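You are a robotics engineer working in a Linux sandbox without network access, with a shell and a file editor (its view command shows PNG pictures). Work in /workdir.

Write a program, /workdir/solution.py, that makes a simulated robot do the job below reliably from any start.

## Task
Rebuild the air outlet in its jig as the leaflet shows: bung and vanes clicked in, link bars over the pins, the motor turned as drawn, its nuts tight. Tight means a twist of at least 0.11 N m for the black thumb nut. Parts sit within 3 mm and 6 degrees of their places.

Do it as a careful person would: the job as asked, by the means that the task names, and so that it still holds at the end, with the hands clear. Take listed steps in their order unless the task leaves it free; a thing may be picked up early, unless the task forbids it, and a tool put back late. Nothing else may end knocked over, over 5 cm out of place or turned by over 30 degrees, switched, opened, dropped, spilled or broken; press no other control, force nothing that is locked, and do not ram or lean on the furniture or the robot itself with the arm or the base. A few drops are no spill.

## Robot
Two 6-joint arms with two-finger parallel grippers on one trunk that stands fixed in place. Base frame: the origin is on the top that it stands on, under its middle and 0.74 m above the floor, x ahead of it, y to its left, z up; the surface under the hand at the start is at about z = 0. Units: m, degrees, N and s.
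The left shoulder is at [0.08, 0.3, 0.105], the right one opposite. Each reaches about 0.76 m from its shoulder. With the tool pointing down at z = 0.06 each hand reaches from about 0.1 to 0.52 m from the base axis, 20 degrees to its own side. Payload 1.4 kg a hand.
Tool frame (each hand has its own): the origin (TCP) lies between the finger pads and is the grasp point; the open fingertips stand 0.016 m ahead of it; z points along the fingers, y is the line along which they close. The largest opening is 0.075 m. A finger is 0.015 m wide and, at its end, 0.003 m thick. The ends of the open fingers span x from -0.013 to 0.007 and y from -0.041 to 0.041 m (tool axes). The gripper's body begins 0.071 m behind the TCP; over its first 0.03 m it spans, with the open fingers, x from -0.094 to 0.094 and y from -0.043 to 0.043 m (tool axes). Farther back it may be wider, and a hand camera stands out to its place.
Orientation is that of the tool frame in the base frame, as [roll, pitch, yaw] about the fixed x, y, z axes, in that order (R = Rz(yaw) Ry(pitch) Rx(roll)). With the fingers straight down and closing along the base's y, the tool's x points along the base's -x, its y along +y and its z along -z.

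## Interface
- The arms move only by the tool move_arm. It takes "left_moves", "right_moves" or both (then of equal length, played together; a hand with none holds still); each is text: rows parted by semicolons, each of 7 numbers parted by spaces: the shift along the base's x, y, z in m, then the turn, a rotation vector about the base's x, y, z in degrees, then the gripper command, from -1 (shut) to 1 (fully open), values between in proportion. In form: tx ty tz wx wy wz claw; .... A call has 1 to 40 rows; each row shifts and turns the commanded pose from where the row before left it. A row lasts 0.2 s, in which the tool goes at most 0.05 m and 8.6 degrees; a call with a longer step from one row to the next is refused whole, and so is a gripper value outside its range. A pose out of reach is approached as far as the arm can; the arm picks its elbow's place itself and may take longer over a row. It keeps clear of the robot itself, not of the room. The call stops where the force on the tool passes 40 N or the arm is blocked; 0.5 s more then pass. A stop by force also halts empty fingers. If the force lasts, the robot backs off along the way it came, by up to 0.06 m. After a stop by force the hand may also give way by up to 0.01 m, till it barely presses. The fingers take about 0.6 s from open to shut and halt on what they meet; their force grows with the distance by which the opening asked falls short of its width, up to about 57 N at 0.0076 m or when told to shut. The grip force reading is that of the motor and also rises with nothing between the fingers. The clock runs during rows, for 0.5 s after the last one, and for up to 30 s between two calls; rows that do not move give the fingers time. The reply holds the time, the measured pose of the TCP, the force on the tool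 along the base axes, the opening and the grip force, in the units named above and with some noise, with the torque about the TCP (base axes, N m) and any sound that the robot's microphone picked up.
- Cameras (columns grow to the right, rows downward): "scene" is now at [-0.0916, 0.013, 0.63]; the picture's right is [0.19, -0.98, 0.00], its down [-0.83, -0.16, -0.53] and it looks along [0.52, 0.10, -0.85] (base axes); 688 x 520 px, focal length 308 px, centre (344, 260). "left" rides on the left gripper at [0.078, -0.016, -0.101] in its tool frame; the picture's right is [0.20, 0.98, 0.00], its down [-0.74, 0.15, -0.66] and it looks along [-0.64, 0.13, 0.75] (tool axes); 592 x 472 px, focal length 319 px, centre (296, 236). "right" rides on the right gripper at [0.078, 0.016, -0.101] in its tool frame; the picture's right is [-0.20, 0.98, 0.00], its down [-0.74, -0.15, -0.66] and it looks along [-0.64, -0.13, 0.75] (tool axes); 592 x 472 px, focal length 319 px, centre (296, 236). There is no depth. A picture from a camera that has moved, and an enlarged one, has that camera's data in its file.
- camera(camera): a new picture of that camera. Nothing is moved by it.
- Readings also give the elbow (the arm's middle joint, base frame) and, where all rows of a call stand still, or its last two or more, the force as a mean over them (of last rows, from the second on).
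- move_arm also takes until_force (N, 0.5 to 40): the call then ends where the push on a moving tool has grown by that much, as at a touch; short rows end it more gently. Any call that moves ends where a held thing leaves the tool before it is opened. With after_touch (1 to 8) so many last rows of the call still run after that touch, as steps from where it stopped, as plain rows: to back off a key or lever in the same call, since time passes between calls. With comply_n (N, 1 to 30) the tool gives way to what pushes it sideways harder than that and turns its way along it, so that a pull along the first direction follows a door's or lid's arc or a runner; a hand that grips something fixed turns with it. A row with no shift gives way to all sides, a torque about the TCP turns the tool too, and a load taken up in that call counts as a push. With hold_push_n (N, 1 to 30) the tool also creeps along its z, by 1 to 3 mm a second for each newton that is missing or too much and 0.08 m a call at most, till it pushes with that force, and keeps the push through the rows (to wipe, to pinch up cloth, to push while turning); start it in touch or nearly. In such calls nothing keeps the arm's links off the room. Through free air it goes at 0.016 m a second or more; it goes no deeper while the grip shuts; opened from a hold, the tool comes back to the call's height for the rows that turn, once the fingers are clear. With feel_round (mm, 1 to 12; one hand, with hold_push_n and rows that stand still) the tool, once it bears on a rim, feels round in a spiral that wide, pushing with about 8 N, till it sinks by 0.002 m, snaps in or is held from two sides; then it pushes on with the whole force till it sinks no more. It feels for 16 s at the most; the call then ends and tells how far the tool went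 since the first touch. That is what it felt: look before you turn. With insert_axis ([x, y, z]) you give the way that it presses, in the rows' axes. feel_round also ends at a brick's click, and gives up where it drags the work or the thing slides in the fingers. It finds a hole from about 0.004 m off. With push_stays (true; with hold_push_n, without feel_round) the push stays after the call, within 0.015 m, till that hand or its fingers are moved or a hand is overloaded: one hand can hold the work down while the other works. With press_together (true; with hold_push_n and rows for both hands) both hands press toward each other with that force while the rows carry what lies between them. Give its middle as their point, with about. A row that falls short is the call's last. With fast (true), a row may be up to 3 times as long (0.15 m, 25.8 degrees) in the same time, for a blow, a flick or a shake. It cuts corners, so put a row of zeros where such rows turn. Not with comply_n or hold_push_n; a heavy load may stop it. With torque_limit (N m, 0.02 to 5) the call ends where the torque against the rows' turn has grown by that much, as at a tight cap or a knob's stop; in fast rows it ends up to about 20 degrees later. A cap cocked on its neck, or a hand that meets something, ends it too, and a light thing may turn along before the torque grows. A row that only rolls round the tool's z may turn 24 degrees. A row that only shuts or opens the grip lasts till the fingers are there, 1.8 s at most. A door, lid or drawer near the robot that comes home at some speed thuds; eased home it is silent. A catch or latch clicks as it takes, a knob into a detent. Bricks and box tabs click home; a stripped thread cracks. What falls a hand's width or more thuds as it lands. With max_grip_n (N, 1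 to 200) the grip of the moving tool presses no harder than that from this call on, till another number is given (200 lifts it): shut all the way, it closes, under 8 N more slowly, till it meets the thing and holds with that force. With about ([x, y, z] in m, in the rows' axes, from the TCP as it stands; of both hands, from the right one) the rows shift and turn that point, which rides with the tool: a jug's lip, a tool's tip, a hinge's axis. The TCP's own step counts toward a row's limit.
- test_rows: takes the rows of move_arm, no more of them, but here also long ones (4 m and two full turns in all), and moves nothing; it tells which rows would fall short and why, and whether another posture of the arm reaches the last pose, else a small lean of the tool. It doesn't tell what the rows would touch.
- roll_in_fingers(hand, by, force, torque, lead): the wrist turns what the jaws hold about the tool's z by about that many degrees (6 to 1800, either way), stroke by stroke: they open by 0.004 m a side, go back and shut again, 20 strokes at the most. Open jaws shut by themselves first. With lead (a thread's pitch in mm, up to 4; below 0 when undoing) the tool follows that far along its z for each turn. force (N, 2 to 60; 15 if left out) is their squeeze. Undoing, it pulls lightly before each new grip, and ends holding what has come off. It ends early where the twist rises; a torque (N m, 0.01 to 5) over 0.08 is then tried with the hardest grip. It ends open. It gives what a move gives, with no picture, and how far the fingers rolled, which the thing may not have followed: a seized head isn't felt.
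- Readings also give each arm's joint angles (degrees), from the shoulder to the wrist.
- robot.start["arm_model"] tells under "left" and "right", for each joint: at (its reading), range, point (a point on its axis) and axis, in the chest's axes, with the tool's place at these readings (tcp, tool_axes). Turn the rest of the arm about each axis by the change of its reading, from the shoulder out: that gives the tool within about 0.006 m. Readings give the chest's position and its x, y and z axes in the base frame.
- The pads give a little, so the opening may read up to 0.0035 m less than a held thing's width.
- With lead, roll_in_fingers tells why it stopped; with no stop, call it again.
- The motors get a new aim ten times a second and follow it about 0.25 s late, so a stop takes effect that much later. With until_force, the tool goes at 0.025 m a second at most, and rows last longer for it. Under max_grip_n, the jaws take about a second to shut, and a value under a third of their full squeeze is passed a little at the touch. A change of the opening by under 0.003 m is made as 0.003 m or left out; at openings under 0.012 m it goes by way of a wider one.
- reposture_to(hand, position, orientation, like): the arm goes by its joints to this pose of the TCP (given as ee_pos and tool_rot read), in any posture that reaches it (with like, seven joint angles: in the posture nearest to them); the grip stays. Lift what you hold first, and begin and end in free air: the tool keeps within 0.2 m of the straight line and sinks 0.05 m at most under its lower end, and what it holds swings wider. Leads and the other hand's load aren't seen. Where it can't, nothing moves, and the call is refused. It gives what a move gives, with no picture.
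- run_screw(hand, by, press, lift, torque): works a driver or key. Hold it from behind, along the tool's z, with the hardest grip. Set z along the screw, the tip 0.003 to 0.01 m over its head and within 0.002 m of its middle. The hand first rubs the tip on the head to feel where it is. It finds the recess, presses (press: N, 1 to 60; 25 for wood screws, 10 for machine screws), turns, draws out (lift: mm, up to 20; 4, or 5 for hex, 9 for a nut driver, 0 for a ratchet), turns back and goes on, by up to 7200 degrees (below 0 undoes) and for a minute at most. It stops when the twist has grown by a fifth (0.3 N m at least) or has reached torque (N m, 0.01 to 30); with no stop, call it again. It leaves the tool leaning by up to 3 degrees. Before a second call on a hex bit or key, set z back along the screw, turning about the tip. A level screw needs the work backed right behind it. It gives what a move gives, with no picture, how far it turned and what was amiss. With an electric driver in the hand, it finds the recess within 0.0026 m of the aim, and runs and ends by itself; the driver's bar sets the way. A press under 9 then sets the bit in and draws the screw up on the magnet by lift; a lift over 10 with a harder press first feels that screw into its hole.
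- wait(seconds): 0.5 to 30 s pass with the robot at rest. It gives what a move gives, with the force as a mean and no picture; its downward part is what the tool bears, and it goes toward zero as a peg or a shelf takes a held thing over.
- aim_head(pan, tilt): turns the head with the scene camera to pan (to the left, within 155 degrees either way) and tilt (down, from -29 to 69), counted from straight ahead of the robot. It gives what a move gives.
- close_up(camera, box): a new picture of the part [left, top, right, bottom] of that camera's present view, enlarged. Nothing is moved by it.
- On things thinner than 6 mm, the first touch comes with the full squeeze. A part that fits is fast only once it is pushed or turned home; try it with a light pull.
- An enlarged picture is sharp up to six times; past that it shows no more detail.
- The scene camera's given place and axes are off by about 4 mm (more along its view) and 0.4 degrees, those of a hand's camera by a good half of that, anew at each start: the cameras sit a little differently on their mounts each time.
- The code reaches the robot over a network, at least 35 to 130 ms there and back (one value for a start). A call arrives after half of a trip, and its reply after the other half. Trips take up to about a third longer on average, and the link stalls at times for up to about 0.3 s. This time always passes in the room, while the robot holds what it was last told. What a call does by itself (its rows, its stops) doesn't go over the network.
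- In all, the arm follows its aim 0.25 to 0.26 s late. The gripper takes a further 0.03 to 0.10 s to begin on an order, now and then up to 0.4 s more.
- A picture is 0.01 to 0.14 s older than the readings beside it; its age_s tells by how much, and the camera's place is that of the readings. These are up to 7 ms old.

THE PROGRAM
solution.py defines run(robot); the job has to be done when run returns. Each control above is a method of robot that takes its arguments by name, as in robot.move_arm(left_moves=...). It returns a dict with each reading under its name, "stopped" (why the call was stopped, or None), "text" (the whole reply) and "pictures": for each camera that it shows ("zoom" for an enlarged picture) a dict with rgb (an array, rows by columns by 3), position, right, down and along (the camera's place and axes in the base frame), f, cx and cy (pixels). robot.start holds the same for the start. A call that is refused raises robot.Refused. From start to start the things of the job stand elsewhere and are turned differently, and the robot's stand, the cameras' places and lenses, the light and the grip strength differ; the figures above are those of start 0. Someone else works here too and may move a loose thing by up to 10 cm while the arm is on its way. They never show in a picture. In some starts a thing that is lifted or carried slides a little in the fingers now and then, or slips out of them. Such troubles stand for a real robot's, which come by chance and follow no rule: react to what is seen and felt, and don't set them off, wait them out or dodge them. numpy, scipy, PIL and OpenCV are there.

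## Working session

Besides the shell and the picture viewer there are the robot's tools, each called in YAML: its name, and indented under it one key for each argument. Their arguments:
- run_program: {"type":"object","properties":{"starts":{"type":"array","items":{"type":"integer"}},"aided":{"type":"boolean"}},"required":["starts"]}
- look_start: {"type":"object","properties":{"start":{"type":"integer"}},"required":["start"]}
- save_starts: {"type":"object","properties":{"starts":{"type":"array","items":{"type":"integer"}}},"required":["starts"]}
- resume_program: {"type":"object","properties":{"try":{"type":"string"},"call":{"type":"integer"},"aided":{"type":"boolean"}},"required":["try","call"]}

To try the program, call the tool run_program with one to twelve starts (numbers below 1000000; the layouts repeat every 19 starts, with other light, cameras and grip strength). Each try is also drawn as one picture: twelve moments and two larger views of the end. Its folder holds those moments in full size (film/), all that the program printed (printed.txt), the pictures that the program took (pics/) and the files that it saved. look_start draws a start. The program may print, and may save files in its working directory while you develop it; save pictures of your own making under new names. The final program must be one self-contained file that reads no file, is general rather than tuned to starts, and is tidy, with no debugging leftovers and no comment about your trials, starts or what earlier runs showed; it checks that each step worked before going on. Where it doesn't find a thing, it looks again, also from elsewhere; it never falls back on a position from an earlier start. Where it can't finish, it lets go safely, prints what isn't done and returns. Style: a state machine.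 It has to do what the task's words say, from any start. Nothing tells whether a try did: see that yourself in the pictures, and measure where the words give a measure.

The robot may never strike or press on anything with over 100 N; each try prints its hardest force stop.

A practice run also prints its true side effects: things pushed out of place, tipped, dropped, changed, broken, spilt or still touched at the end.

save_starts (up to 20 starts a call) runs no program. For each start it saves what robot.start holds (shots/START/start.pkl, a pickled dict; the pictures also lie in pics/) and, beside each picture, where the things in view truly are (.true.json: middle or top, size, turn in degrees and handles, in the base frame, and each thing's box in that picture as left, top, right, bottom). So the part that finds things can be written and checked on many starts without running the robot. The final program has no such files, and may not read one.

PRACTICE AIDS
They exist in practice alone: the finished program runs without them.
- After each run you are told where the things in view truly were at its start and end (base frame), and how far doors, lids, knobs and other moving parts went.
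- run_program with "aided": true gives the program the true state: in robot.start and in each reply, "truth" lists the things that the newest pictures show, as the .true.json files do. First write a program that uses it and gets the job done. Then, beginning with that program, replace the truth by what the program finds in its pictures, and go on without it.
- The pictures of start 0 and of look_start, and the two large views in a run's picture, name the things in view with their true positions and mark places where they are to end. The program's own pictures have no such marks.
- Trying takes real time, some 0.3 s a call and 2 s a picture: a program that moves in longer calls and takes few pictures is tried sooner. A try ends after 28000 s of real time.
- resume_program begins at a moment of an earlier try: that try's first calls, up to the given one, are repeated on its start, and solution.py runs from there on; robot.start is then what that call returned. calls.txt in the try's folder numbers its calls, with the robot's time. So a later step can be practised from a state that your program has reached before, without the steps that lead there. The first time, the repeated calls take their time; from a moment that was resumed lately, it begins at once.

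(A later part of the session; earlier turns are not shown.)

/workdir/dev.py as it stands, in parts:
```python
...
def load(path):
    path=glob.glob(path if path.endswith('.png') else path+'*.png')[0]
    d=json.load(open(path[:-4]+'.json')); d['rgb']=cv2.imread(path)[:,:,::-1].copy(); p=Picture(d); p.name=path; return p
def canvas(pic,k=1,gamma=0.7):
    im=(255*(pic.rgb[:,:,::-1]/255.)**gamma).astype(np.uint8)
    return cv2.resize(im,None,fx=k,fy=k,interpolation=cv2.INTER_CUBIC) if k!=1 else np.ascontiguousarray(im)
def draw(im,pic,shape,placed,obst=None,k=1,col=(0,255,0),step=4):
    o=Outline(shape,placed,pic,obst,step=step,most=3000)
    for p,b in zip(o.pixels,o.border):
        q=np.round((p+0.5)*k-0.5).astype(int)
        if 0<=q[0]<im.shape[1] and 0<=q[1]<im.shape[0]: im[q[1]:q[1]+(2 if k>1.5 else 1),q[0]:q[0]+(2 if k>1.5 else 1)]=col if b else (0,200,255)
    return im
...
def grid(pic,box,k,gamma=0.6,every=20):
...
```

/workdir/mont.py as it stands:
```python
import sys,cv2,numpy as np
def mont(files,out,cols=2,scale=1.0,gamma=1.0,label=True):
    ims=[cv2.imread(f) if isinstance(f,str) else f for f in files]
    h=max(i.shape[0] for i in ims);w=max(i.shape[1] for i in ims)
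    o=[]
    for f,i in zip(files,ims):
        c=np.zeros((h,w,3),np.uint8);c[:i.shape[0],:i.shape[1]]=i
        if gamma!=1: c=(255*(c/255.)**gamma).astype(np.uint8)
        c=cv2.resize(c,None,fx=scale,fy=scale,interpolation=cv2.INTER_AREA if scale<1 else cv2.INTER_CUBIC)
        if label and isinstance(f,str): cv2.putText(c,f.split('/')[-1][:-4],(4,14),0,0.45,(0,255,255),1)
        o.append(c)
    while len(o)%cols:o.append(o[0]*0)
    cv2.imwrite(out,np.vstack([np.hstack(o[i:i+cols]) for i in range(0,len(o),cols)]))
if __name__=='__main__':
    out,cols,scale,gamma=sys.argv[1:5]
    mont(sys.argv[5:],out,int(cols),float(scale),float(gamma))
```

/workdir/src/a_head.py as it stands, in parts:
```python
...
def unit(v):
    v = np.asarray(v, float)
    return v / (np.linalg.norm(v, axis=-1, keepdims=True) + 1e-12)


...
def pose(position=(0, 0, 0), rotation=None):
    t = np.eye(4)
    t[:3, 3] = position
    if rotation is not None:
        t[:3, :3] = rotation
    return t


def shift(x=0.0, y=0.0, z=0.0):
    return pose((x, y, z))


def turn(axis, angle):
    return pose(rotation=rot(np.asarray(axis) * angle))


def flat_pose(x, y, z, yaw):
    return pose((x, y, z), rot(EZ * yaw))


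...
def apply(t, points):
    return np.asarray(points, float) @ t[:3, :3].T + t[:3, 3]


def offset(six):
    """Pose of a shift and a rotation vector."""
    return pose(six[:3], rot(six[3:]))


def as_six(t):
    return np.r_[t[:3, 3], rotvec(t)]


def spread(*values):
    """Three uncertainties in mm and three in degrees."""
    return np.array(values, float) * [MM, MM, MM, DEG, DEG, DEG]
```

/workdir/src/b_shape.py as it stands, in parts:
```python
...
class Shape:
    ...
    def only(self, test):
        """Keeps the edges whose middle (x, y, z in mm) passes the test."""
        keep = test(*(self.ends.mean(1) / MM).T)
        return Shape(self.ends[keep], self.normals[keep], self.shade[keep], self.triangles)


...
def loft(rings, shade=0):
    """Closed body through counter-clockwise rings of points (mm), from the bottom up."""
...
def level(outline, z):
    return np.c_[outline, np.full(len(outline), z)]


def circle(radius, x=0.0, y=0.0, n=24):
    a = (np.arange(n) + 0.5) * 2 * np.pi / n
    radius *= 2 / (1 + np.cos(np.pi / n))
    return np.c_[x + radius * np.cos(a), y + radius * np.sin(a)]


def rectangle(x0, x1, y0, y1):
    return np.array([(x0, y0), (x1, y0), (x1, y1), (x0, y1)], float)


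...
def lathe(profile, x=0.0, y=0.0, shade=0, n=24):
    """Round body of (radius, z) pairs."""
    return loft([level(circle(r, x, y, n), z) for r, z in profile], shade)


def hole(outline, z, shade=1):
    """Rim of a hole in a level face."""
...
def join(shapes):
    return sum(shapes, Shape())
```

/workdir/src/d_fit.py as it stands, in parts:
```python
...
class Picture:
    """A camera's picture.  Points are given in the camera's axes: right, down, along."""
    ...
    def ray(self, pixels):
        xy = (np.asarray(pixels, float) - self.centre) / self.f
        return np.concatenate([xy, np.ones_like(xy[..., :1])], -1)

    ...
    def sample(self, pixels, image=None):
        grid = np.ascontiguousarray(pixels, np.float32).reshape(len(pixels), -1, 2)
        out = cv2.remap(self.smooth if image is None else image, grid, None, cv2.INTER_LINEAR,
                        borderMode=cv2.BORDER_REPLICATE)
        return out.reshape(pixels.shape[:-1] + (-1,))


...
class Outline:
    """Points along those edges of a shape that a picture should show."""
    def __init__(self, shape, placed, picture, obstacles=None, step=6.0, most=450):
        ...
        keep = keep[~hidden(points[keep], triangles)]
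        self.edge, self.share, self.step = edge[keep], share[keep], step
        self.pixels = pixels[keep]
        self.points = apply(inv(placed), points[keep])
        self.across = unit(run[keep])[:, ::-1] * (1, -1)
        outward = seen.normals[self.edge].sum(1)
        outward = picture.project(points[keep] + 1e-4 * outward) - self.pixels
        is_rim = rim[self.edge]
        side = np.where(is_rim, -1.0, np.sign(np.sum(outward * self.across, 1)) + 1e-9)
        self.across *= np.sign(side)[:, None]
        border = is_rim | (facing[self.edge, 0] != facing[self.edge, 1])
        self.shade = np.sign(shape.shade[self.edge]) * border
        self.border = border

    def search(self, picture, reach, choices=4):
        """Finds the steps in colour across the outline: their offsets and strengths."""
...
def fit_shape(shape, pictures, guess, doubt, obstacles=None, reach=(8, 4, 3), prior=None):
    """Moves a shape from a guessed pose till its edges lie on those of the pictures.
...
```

View /workdir/tmp/a.png

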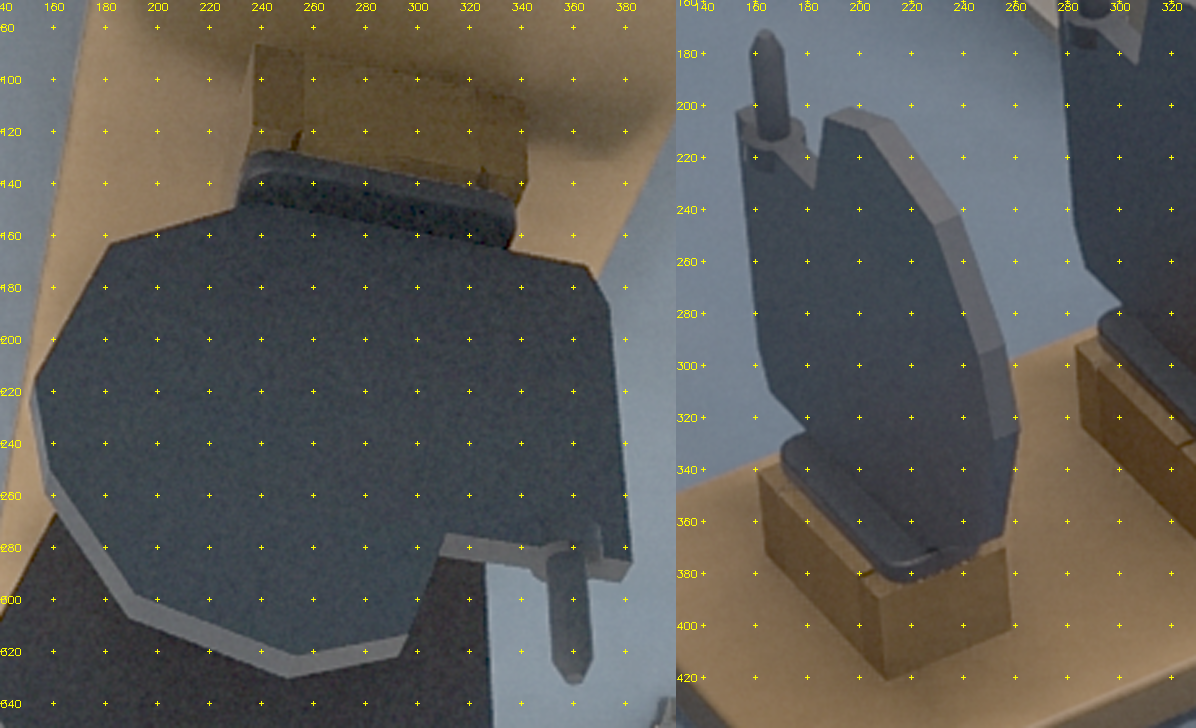

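```bash
cd /workdir; cat >> dev.py <<'EOF'
def shapefit(fn,par,sig,groups,reach=(6,4,3,3),verbose=True):
    """groups: list of dict(pics=[..],pose=cam-from-object,doubt=..,obst=..)"""
    names=[k for k in par if sig.get(k,sig.get('*',1))>0]; p0=dict(par); par=dict(par); n=len(names)
    S=np.array([sig.get(k,sig.get('*',1)) for k in names])
    for g in groups: g.setdefault('prior',g['pose'].copy())
    for span in reach:
        sh=fn(par); d=[(fn({**par,k:par[k]+0.01}).ends-sh.ends)/0.01 for k in names]
        rows=[];offs=[];strs=[]
        N=n+6*len(groups)
        for gi,g in enumerate(groups):
            for pic in g['pics']:
                o=Outline(sh,g['pose'],pic,g.get('obst'),step=5,most=900)
                if len(o.edge)<4: continue
                p=apply(g['pose'],o.points)
                pull=np.c_[o.across,-np.sum(o.across*p[:,:2],1)/p[:,2]]*pic.f/p[:,2:]@g['pose'][:3,:3]
                A=np.zeros((len(p),N)); A[:,n+6*gi:n+6*gi+6]=np.c_[pull,np.cross(o.points,pull)]
                for j,dd in enumerate(d):
                    A[:,j]=np.sum(pull*(dd[o.edge,0]*(1-o.share[:,None])+dd[o.edge,1]*o.share[:,None]),1)
                w,s=o.search(pic,span); rows.append(A);offs.append(w);strs.append(s)
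        A,offs,strs=map(np.concatenate,(rows,offs,strs))
        stiff=np.diag(1/np.r_[S,np.concatenate([g['doubt'] for g in groups])]**2)
        away=np.r_[[par[k]-p0[k] for k in names],np.concatenate([as_six(inv(g['prior'])@g['pose']) for g in groups])]
        move=np.zeros(N)
        for width in np.geomspace(0.6*span,max(0.7,0.15*span),10):
            miss=offs-(A@move)[:,None]; w=strs*np.exp(-0.5*(miss/width)**2); w/=w.sum(1,keepdims=True)+0.25
            tot=w.sum(1)/(2+width**2); info=A.T@(A*tot[:,None])+stiff
            move=np.linalg.solve(info,A.T@((w*offs).sum(1)/(2+width**2))-stiff@away)
        for j,k in enumerate(names): par[k]+=move[j]
        for gi,g in enumerate(groups): g['pose']=g['pose']@offset(move[n+6*gi:n+6*gi+6])
    sd=np.sqrt(np.diag(np.linalg.inv(info)))
    if verbose:
        print('rms',np.sqrt((w*miss**2).sum()/w.sum()).round(2),'inl',w.sum(1).mean().round(2),' '.join('%s=%.2f(%.2f)'%(k,par[k],s) for k,s in zip(names,sd)))
    return par
def coarse(shape,pic,guess,obst=None,reach=40,turns=(0,)):
    """image shift search -> camera rotation"""
    g=cv2.GaussianBlur(pic.rgb.astype(np.float32),(0,0),1.5)
    gx=cv2.Sobel(g,-1,1,0)/8;gy=cv2.Sobel(g,-1,0,1)/8
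    best=None
    for t in turns:
        T=turn(EZ,t*DEG)@guess
        o=Outline(shape,T,pic,obst,step=5,most=300)
        d=np.stack(np.meshgrid(np.arange(-reach,reach+1,2),np.arange(-reach,reach+1,2)),-1).reshape(-1,2)
        P=o.pixels[:,None]+d[None]
        v=np.abs(pic.sample(P,gx)*o.across[:,None,:1]+pic.sample(P,gy)*o.across[:,None,1:]).max(2)
        sc=(v/(v+3)).mean(0); i=sc.argmax()
        if best is None or sc[i]>best[0]:
            c=o.pixels.mean(0); a,b=unit(pic.ray(c)),unit(pic.ray(c+d[i]))
            best=(sc[i],pose(rotation=rot(np.cross(a,b)))@T)
    return best[1]
EOF
cat > fit_frame.py <<'EOF'
from dev import *
def frame(p):
    g=lambda k:p[k]
    z=g('z'); s=box(-43,43,-225,225,5,z)
    sy=[g('s0')-g('pitch')*i for i in range(4)]+[g('s4')-g('pitch')*i for i in range(4)]
    for y in sy: s+=hole(rectangle(g('sx')-g('sl'),g('sx')+g('sl'),y-g('sw'),y+g('sw')),z)
    s+=hole(circle(g('br'),g('bx'),g('by')),z)+hole(circle(g('mr'),g('mx'),g('my'),n=36),z)
    for k in(-1,1): s+=lathe([(g('str'),z),(g('str'),g('stz')-1.2),(g('str')-1,g('stz'))],g('mx')+k*g('std'),g('my'),n=12)
    s+=loft([level(rectangle(g('w0'),43,g('wy'),225),z),level(rectangle(g('w1'),g('w2'),g('wy'),225),39)])
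    s+=box(-43,g('lx'),g('wy'),225,z,g('lz'))
    s+=box(g('lx'),g('w0'),g('ry0'),g('ry1'),z,g('rz'))
    s+=box(-g('px'),g('px'),-g('py'),g('py'),0,g('pz'))
    for k in(-1,1): s+=box(-g('jx'),g('jx'),*sorted((k*g('jy0'),k*g('jy1'))),5,g('jz'))
    return s
par=dict(z=19,s0=164,pitch=38,s4=-4,sx=0,sl=8.3,sw=2.5,br=7.2,bx=-14,by=203,mr=18,mx=0,my=-180,str=2.3,stz=33,std=27,w0=35,w1=41,w2=43,wy=-141,lx=-40,lz=23,ry0=-141,ry1=-138,rz=26,px=53,py=255,pz=5,jx=50,jy0=226,jy1=233,jz=13)
if __name__=='__main__':
    groups=[]
    R='runs/005_start0/pics/%03d'
    F=shift(0.318,0.055,0)
    sh=frame(par)
    for i in (4,10,16,53,59,65):
        a,b=load(R%i),load(R%(i+1))
        T=coarse(sh,a,inv(a.pose)@F,turns=(-4,-2,0,2,4))
        T=fit_shape(sh,[a],T,spread(9,9,9,5,5,5),reach=(12,8,5)).pose
        groups.append(dict(pics=[a,b],pose=T,doubt=spread(9,9,9,5,5,5)))
    R='runs/002_start12/pics/%03d'
    F=shift(0.318,-0.095,0)
    ps=[load(R%i) for i in (6,7,8)]; a=load('runs/002_start12/pics/000_scene.png')
    T=fit_shape(sh,[a],coarse(sh,a,inv(a.pose)@F,reach=10),spread(9,9,9,.5,.5,.5)).pose
    groups.append(dict(pics=ps,pose=T,doubt=spread(9,9,9,.5,.5,.5)))
    ims=[draw(canvas(p),p,sh,g['pose']) for g in groups for p in (g['pics'][:1] if len(g['pics'])==2 else g['pics'])]
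    mont(ims,'tmp/a.png',3,0.8)
    pickle.dump(groups,open('tmp/fg.pkl','wb'))
EOF
python3 fit_frame.py
```

```text
(no output)
```

View /workdir/tmp/a.png

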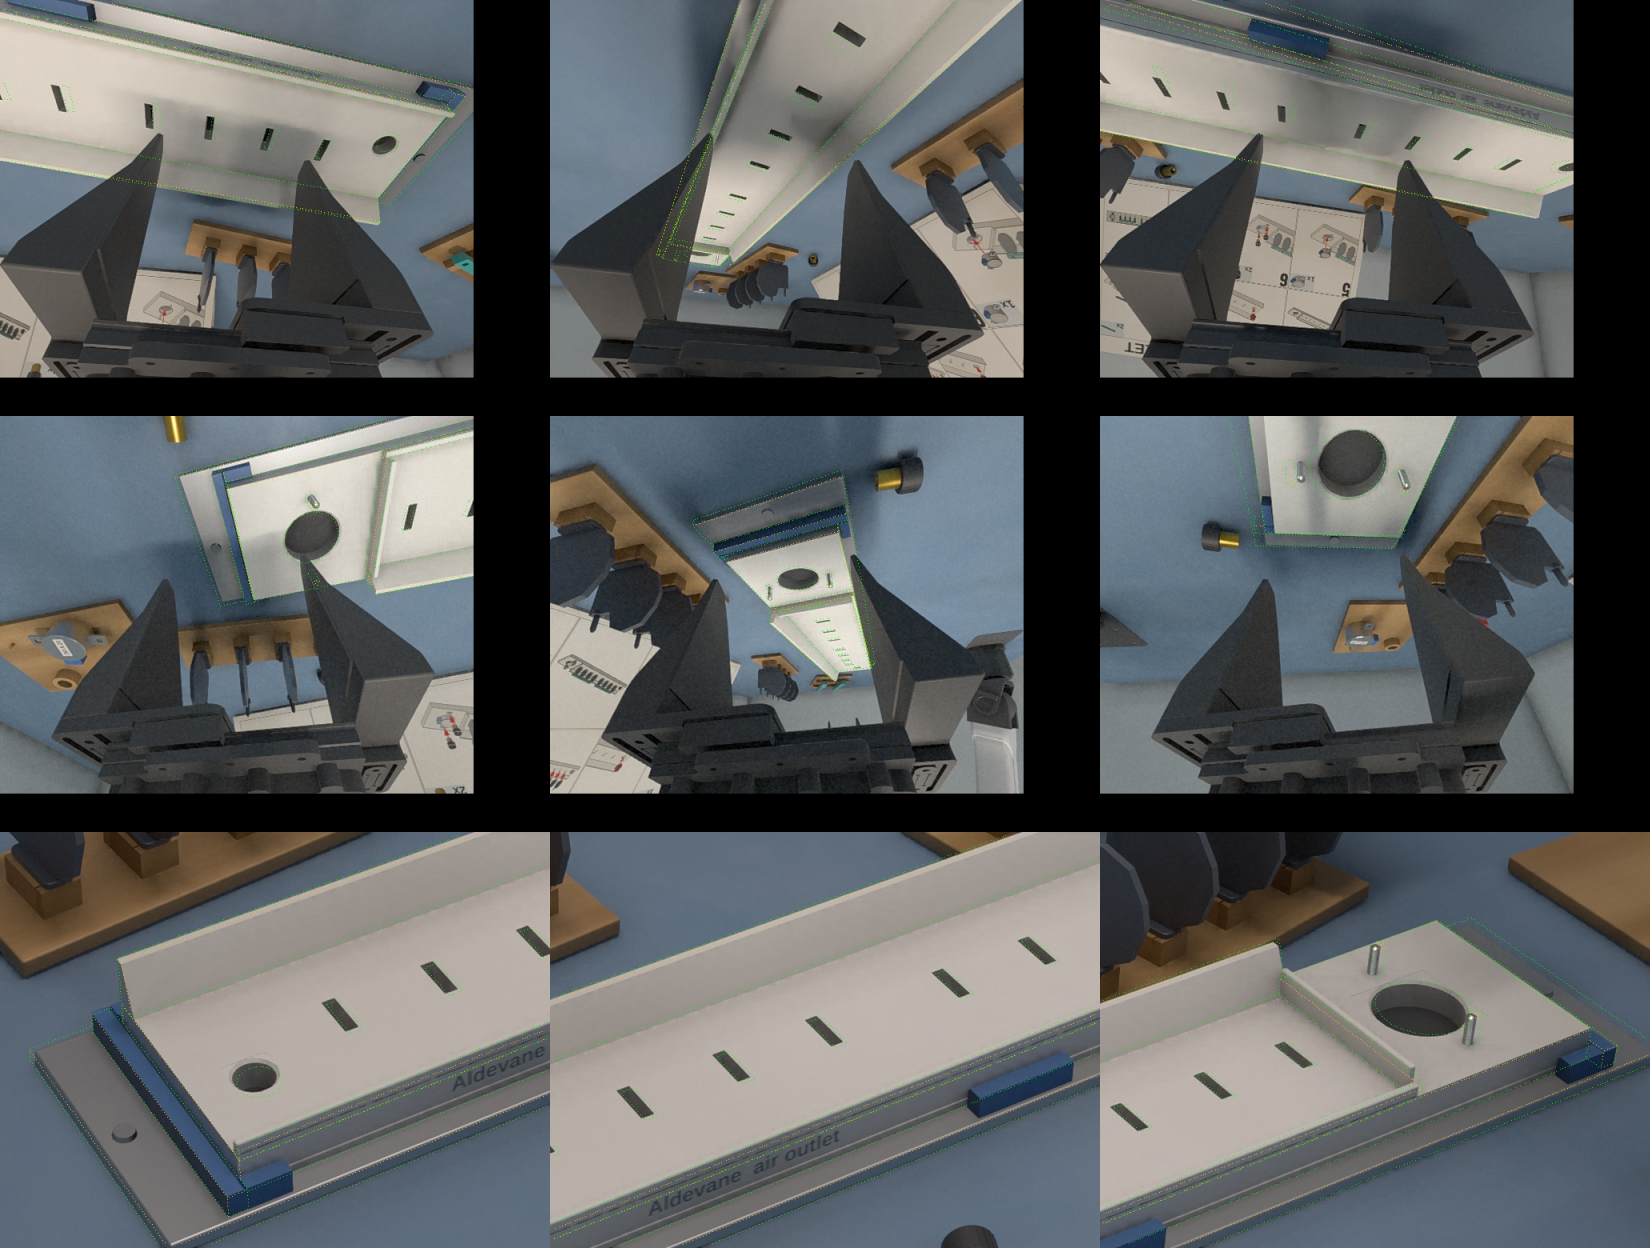

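```bash
cd /workdir; python3 - <<'EOF'
from fit_frame import *
groups=pickle.load(open('tmp/fg.pkl','rb'))
sig={'*':2,'pz':0.01,'z':1.5}
par=shapefit(frame,par,sig,groups,reach=(12,10,8,6,4,3,3))
par=shapefit(frame,par,sig,groups,reach=(10,8,6,4,3,3))
sh=frame(par)
ims=[draw(canvas(p),p,sh,g['pose'],step=2,col=(0,0,255)) for g in groups for p in (g['pics'][1:] if len(g['pics'])==2 else g['pics'][::2])]
mont([ims[i] for i in (1,2,4,5,6,7)],'tmp/a.png',2,1)
pickle.dump((groups,par),open('tmp/fg2.pkl','wb'))
R='runs/005_start0/pics/%03d'
a,b=load(R%107),load(R%118)
cv2.imwrite('tmp/b.png',np.vstack([grid(a,(0,160,592,472),2.2,0.45),grid(b,(0,160,592,472),2.2,0.45)]))
EOF
```

```text
rms 0.63 inl 0.48 z=21.49(0.03) s0=164.92(0.09) pitch=38.06(0.03) s4=-3.05(0.09) sx=-0.56(0.06) sl=8.52(0.06) sw=-2.52(0.03) br=6.27(0.24) bx=-12.85(0.30) by=203.05(0.42) mr=18.89(0.08) mx=-0.03(0.06) my=-177.97(0.08) str=1.25(0.04) stz=35.30(0.16) std=27.15(0.05) w0=31.66(0.07) w1=43.55(0.09) w2=43.55(0.09) wy=-137.01(0.21) lx=-39.95(0.04) lz=21.72(0.05) ry0=-137.93(0.11) ry1=-137.84(0.10) rz=32.50(0.08) px=52.90(0.03) py=253.14(0.05) pz=5.00(0.01) jx=50.90(0.07) jy0=226.52(0.04) jy1=232.45(0.04) jz=14.12(0.04)
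rms 0.64 inl 0.48 z=21.46(0.03) s0=165.42(0.08) pitch=38.21(0.03) s4=-2.70(0.09) sx=-0.87(0.06) sl=8.50(0.05) sw=-2.52(0.02) br=6.11(0.24) bx=-13.10(0.33) by=202.84(0.41) mr=18.91(0.08) mx=-0.01(0.06) my=-178.00(0.08) str=1.25(0.04) stz=35.11(0.15) std=27.11(0.05) w0=31.16(0.08) w1=42.85(0.09) w2=42.85(0.09) wy=-137.07(0.21) lx=-39.81(0.04) lz=21.63(0.04) ry0=-137.95(0.11) ry1=-137.95(0.11) rz=32.24(0.08) px=52.70(0.03) py=253.13(0.05) pz=5.00(0.01) jx=50.77(0.07) jy0=226.54(0.04) jy1=232.46(0.04) jz=14.06(0.04)
```

View /workdir/tmp/a.png

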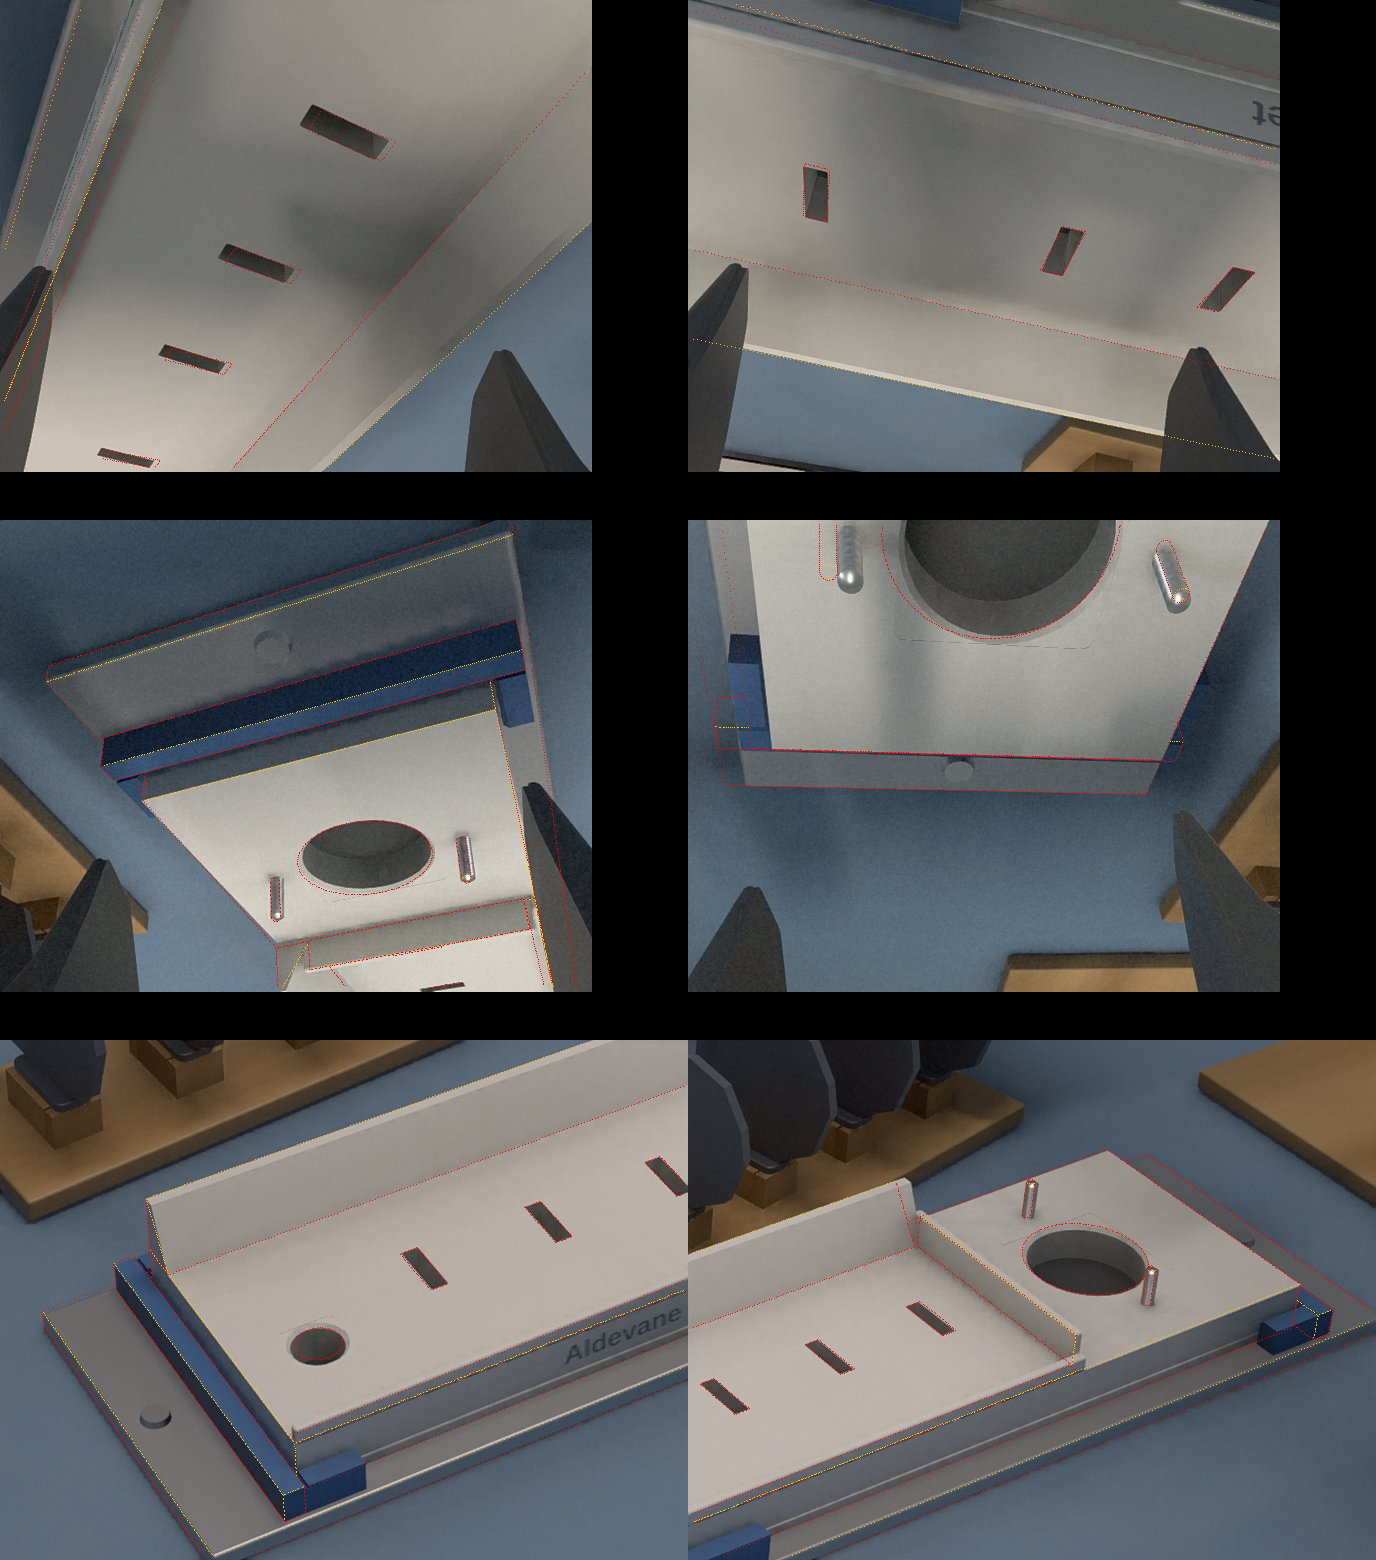

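View /workdir/tmp/b.png

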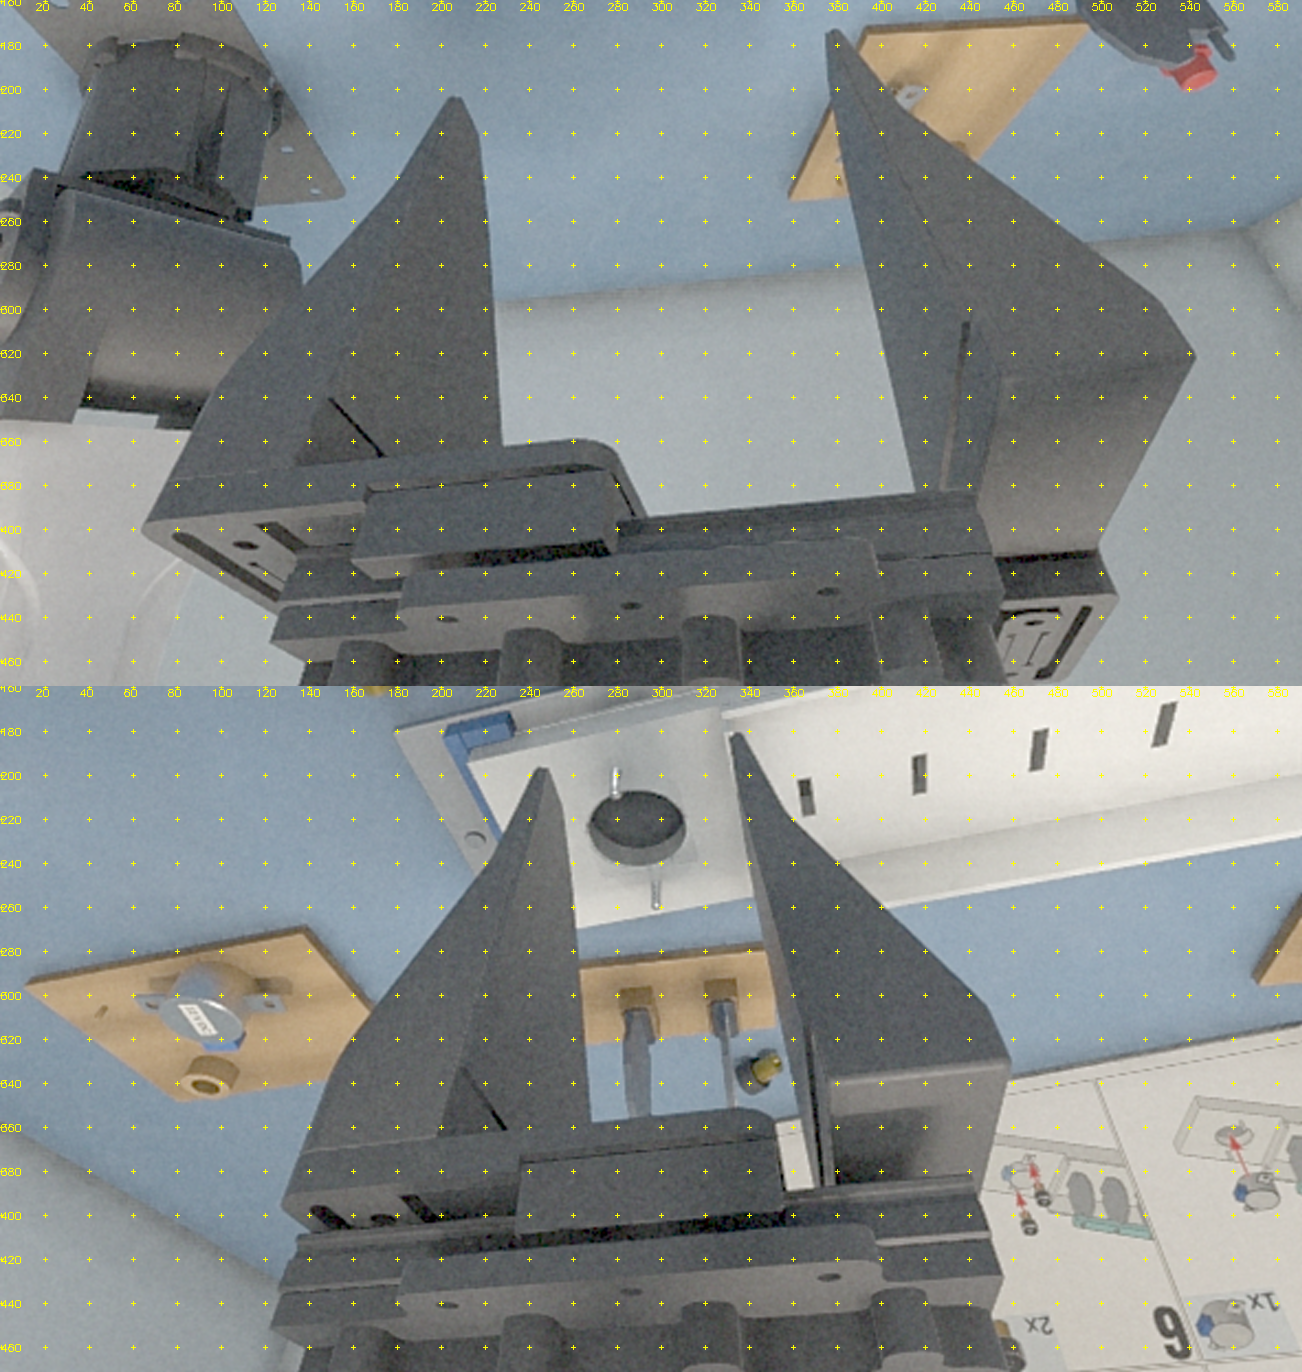

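```bash
cd /workdir; sed -i 's/side = np.where(is_rim, -1.0,/side = np.where(is_rim, 1.0,/' src/d_fit.py; python3 - <<'EOF'
from dev import *
L=pickle.load(open('runs/005_start0/log.pkl','rb'))
def tool(r,h): return pose(r[h+'_ee_pos'],Rotation.from_euler('xyz',r[h+'_tool_rot'],degrees=True).as_matrix())
for h in('left','right'):
    M=[]
    for i in range(19):
        s=pickle.load(open(f'shots/{i}/start.pkl','rb')); M.append(as_six(inv(tool(s,h))@Picture(s['pictures'][h]).pose))
    M=np.array(M)/spread(1,1,1,1,1,1); print(h,M.mean(0),M.std(0))
Mr=offset(M.mean(0)*spread(1,1,1,1,1,1))
R='runs/005_start0/pics/%03d'
a=load(R%107)
def ony(px,y):
    d=a.ray(px)@Mr[:3,:3].T; return (Mr[:3,3]+d*((y*MM-Mr[1,3])/d[...,1])[...,None])/MM
print(ony([(205,204),(209,204),(217,220),(228,362),(150,340),(135,368)],-37.5))
print(ony([(245,197),(248,197),(255,215),(268,357),(210,333),(199,363)],-18.55))
print(ony([(375,175),(376,195),(416,380),(438,305)],37.5))
def tri(p1,p2,dy):
    d1=unit(a.ray(p1)@Mr[:3,:3].T);d2=unit(a.ray(p2)@Mr[:3,:3].T)
    t=np.linalg.lstsq(np.c_[d1,-d2],np.array([0,dy*MM,0]),rcond=None)[0]; return (Mr[:3,3]+t[0]*d1)/MM
for p1,p2 in [((207,203.5),(246.5,196.5)),((217,220),(255,215)),((150,340),(210,333)),((177,245),(224,238)),((100,335),(155,328)),((66,398),(127,391)),((80,378),(138,371))]: print('L',tri(p1,p2,-18.95))
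for p1,p2 in [((378,173),(334,181)),((438,305),(368,313)),((543,322),(459,331)),((528,297),(448,306)),((455,331),(378,338)),((412,215),(360,222))]: print('R',tri(p1,p2,18.95))
EOF
python3 - <<'EOF'
from fit_frame import *
groups,_=pickle.load(open('tmp/fg2.pkl','rb'))
par.update(z=21,s0=165,s4=-3,sl=8.5,my=-178,stz=35,w0=36,w1=41,wy=-139,ry0=-139,ry1=-136,rz=29,lz=25,py=253,jx=51,jy0=226.5,jy1=232.5,jz=14,mr=17.7,br=7)
def core(p): return frame(p).only(lambda x,y,z:((abs(z-p['z'])<0.01)&(((abs(x)<10)&(y>-130)&(y<180))|(y<-200)|((y<-100)&(abs(x)>42))))|(abs(y)>226)|(z>38))
for g in groups:
    p=g['pics'][0]
    if len(g['pics'])==2:
        T=coarse(core(par),p,g['pose'],reach=14,turns=(-1,0,1)); g['pose']=fit_shape(core(par),[p],T,spread(9,9,9,5,5,5),reach=(10,6,4)).pose
    g.pop('prior')
sig={'*':0,'z':1,'s0':1,'s4':1,'sx':1,'sl':1,'sw':1,'pitch':1}
par=shapefit(core,par,sig,groups,reach=(10,8,6,4,3,3))
sig={'*':1,'pz':0}
par=shapefit(frame,par,sig,groups,reach=(5,4,3,3))
sh=frame(par)
ims=[draw(canvas(p),p,sh,g['pose'],step=2,col=(0,0,255)) for g in groups for p in (g['pics'][1:] if len(g['pics'])==2 else g['pics'][::2])]
mont([ims[i] for i in (1,2,4,5,6,7)],'tmp/a.png',2,1)
pickle.dump((groups,par),open('tmp/fg3.pkl','wb'))
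for g in groups: print(as_six(g['pics'][0].pose@g['pose'])/spread(1,1,1,1,1,1))
EOF
```

```text
left [  78.33  -16.07 -101.49  -34.33  -27.97   74.72] [0.53 0.62 0.22 0.06 0.07 0.06]
right [  78.09   16.35 -100.12  -29.47  -36.27   96.84] [0.64 0.48 0.18 0.06 0.07 0.06]
[[  8.48 -37.5   11.15]
 [  5.9  -37.5   14.7 ]
 [ -3.59 -37.5   15.15]
 [-41.61 -37.5  -33.88]
 [ 10.42 -37.5  -54.06]
 [ 11.94 -37.5  -62.53]]
[[ 10.74 -18.55   7.49]
 [  8.11 -18.55  11.29]
 [ -2.   -18.55  11.84]
 [-36.34 -18.55 -36.46]
 [ 13.94 -18.55 -56.49]
 [ 15.79 -18.55 -65.16]]
[[ -6.1   37.5   33.55]
 [-17.74  37.5   33.57]
 [-55.79  37.5  -42.05]
 [  8.01  37.5  -52.21]]
L [  2.88 -40.89  20.23]
L [ -7.64 -40.17  20.87]
L [  2.77 -43.59 -48.85]
L [  5.98 -45.06 -10.24]
L [  2.34 -62.71 -44.53]
L [ -0.65 -66.28 -62.25]
L [ -1.51 -65.91 -56.21]
R [ 2.79 36.75 20.59]
R [  0.    39.92 -46.74]
R [  2.58  60.41 -56.61]
R [  4.39  59.77 -50.52]
R [  0.99  41.08 -55.56]
R [-0.52 43.74 -6.61]
rms 0.57 inl 0.54 z=21.13(0.05) s0=164.99(0.08) pitch=38.07(0.03) s4=-2.96(0.09) sx=-0.47(0.11) sl=8.41(0.06) sw=2.52(0.02)
rms 0.6 inl 0.5 z=21.47(0.03) s0=164.93(0.08) pitch=38.01(0.03) s4=-3.05(0.09) sx=-0.57(0.08) sl=8.64(0.07) sw=2.51(0.02) br=7.17(0.11) bx=-13.79(0.16) by=203.54(0.15) mr=18.46(0.04) mx=-1.29(0.05) my=-177.92(0.06) str=1.57(0.04) stz=35.02(0.12) std=27.34(0.06) w0=31.74(0.08) w1=40.36(0.08) w2=43.45(0.09) wy=-140.18(0.22) lx=-40.23(0.04) lz=25.07(0.05) ry0=-137.91(0.10) ry1=-137.85(0.10) rz=32.35(0.08) px=52.93(0.03) py=253.09(0.05) jx=50.89(0.07) jy0=226.46(0.04) jy1=232.43(0.04) jz=14.13(0.04)
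[318.95  62.7   -2.99   2.91  -1.41   1.3 ]
[318.97  70.43  -6.97   2.62   3.52   2.01]
[324.07  67.56  -5.26   2.4    2.16   1.96]
[317.84  46.35 -13.27  -1.61   0.55   0.76]
[322.25  54.52 -14.88  -1.25   1.2   -0.94]
[314.74  41.62 -12.94  -2.25   2.63   0.07]
[325.17 -90.37   1.68  -0.23   0.15   0.33]
```

View /workdir/tmp/a.png

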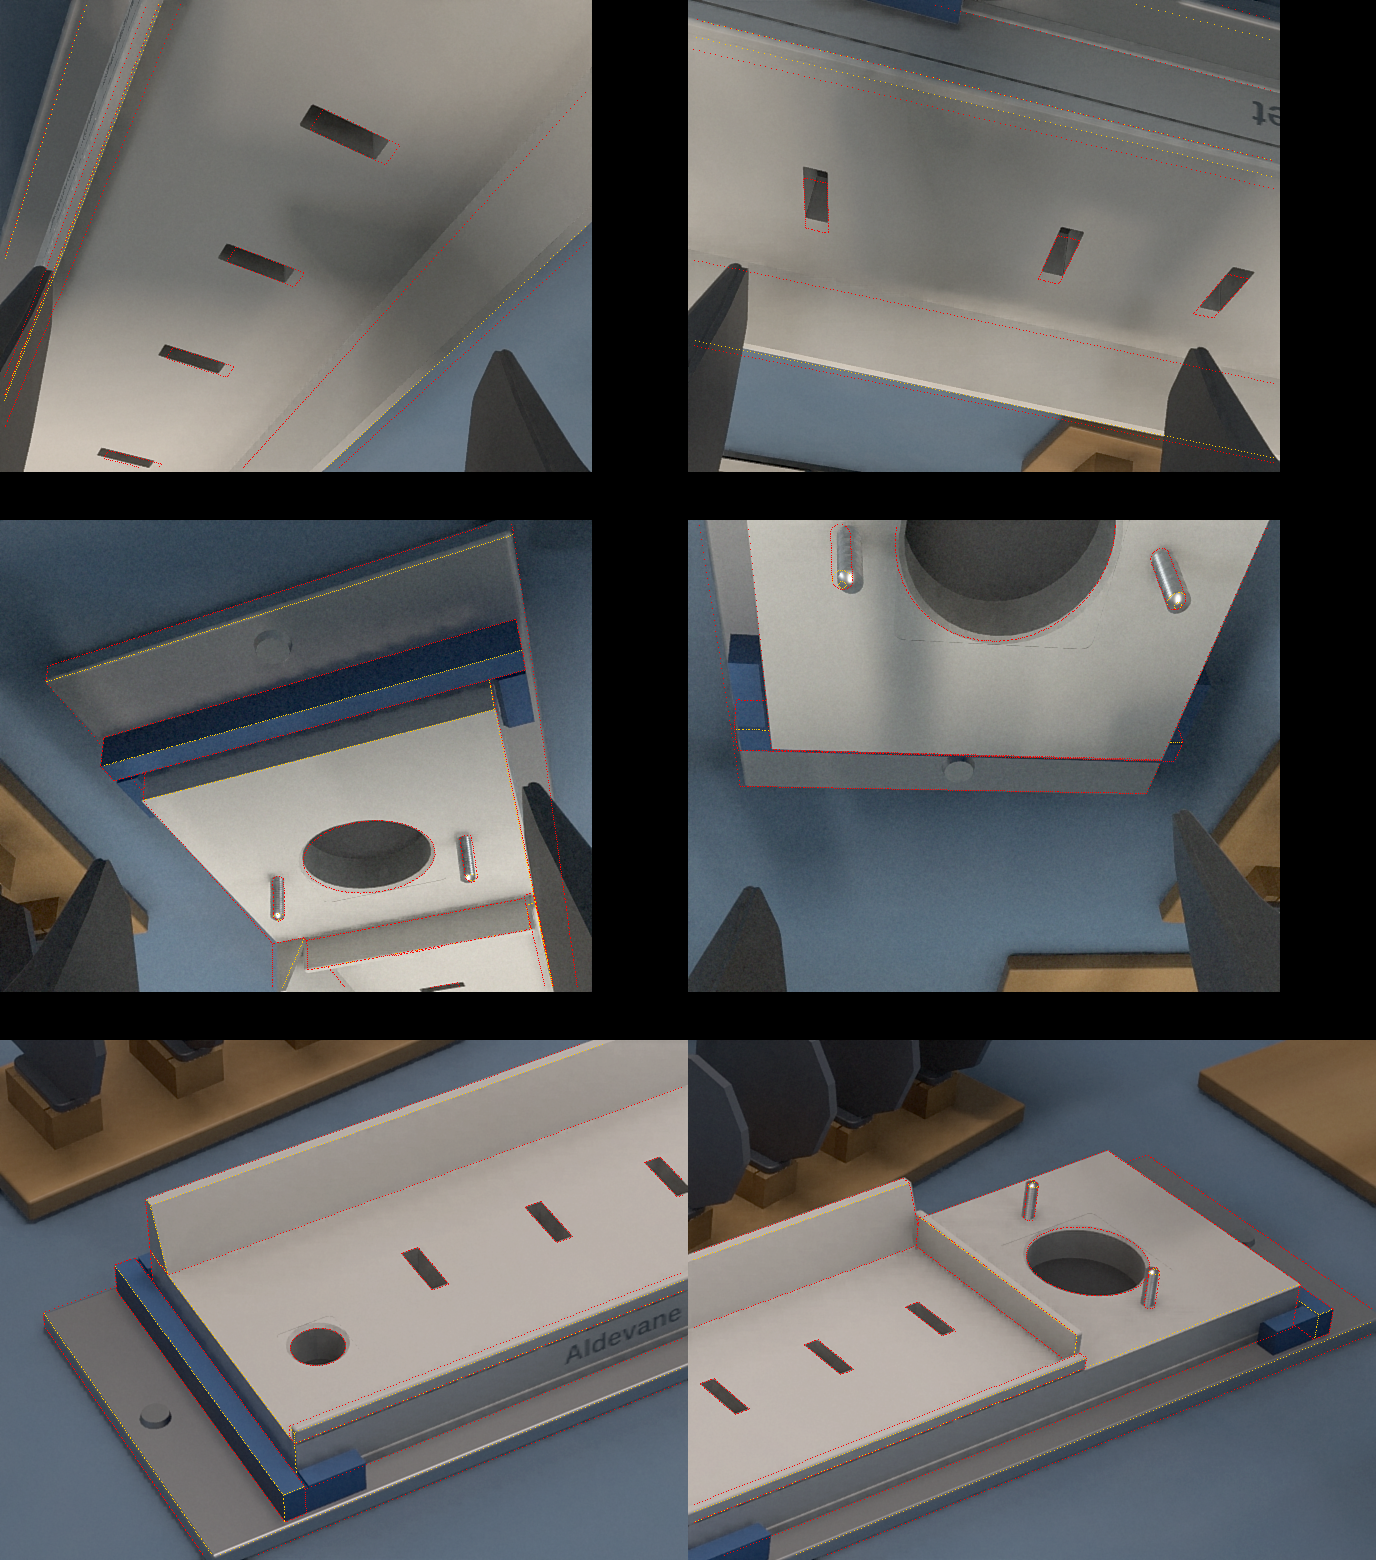

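```bash
cd /workdir; python3 - <<'EOF'
from fit_frame import *
groups,par=pickle.load(open('tmp/fg3.pkl','rb'))
par.update(z=21.3,s0=165,s4=-3,sx=0,sl=8.5,pitch=38,mx=0,w0=36,w1=40.4,w2=43.4,ry0=-141,ry1=-138,str=2,std=27,mr=18)
def slots(p): return frame(p).only(lambda x,y,z:((abs(z-p['z'])<0.01)&((abs(x)<10)&(y>-130)&(y<180)|((y>190)&(y<220)))))
def core(p): return frame(p).only(lambda x,y,z:((abs(z-p['z'])<0.01)&(((abs(x)<22)&(y>-130)&(y<220))|(y<-200)|((y<-100)&(abs(x)>42))))|((abs(y)>226)&(abs(x)<40))|((y<-150)&(y>-200)&(abs(x)<35)&(z>20)))
for i,g in enumerate(groups):
    p=g['pics'][0]
    if i<3:
        T=coarse(slots(par),p,g['pose'],reach=14,turns=(-1,0,1)); g['pose']=fit_shape(slots(par),[p],T,spread(9,9,9,5,5,5),reach=(10,8,6,4)).pose
    g.pop('prior')
par=shapefit(core,par,{'*':0,'z':.1},groups,reach=(8,6,4,3,3))
sig={'*':0,**{k:1 for k in 'z s0 s4 sx sl sw pitch br bx by mr mx my str stz std py jy0 jy1 jz'.split()}}
par=shapefit(core,par,sig,groups,reach=(5,4,3,3))
for g in groups: g['doubt']=spread(.01,.01,.01,.01,.01,.01); g.pop('prior')
par=shapefit(frame,par,{'*':0,**{k:1 for k in 'w0 w1 w2 wy lx lz ry0 ry1 rz px jx'.split()}},groups,reach=(4,3,3))
sh=frame(par)
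ims=[draw(canvas(p),p,sh,g['pose'],step=2,col=(0,0,255)) for g in groups for p in (g['pics'][1:] if len(g['pics'])==2 else g['pics'][::2])]
mont([ims[i] for i in (0,1,2,5)],'tmp/a.png',2,1)
pickle.dump((groups,par),open('tmp/fg4.pkl','wb'))
for g in groups: print(as_six(g['pics'][0].pose@g['pose'])/spread(1,1,1,1,1,1))
# vane back-projection
def onlocal(pic,T,px,y):
    Tc=inv(T)@pic.pose; d=pic.ray(px)@Tc[:3,:3].T; return (Tc[:3,3]+d*((y*MM-Tc[1,3])/d[...,1])[...,None])/MM
q=load('runs/002_start12/pics/009'); q.pose=shift(-.007,-.0046,-.0017)@q.pose
print(onlocal(q,flat_pose(.439,.122,0,5*DEG),[(180,326),(165,309),(161,293),(153,203),(183,232),(186,205),(203,208),(229,246),(247,296),(251,328),(244,371)],1.5)[:,[0,2]])
p=load('runs/005_start0/pics/035')
print(onlocal(p,flat_pose(.475,.282,0,-5*DEG),[(230,150),(181,163),(153,216),(159,250),(191,298),(252,321),(296,313),(311,274),(383,285),(374,188),(365,172),(336,166),(361,332)],1.5)[:,[0,2]])
EOF
```

```text
rms 0.62 inl 0.56 z=21.47(0.04)
rms 0.6 inl 0.57 z=21.35(0.10) s0=164.86(0.11) pitch=38.09(0.03) s4=-3.15(0.12) sx=0.18(0.58) sl=8.55(0.08) sw=2.52(0.02) br=7.19(0.10) bx=-13.12(0.60) by=203.48(0.16) mr=17.89(0.04) mx=-0.86(0.60) my=-177.49(0.09) str=1.92(0.03) stz=35.20(0.18) std=27.11(0.07) py=253.13(0.08) jy0=226.46(0.05) jy1=232.40(0.05) jz=13.97(0.07)
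rms 0.71 inl 0.43 w0=32.49(0.05) w1=41.09(0.04) w2=44.10(0.05) wy=-140.57(0.20) lx=-40.39(0.05) lz=25.49(0.04) ry0=-139.92(0.09) ry1=-137.38(0.09) rz=33.01(0.06) px=52.66(0.02) jx=50.48(0.09)
[317.82  62.67  -1.71   2.29   3.37   1.46]
[318.8   68.99  -8.15   2.13   4.02   1.92]
[320.61  67.4   -3.93   1.65   2.69   2.11]
[316.21  46.44 -11.43  -1.26  -2.07   1.14]
[320.25  54.09 -14.3   -1.25   1.75  -0.32]
[319.66  41.36 -13.42  -2.29   3.82  -1.52]
[325.49 -90.9    0.87  -0.3    0.28   0.27]
[[ 19.79  19.58]
 [ 28.97  20.03]
 [ 30.68  24.75]
 [ 30.25  56.81]
 [ 11.98  57.42]
 [  8.4   68.77]
 [ -2.4   74.01]
 [-16.77  69.62]
 [-25.41  57.87]
 [-26.29  47.46]
 [-19.68  28.37]]
[[-19.47  18.26]
 [-31.1   27.4 ]
 [-35.24  46.81]
 [-32.39  56.52]
 [-23.4   67.98]
 [ -8.91  70.39]
 [  1.27  65.18]
 [  4.27  52.43]
 [ 22.93  50.23]
 [ 20.16  17.67]
 [ 17.5   12.6 ]
 [  9.24  13.38]
 [ 17.45  66.21]]
```

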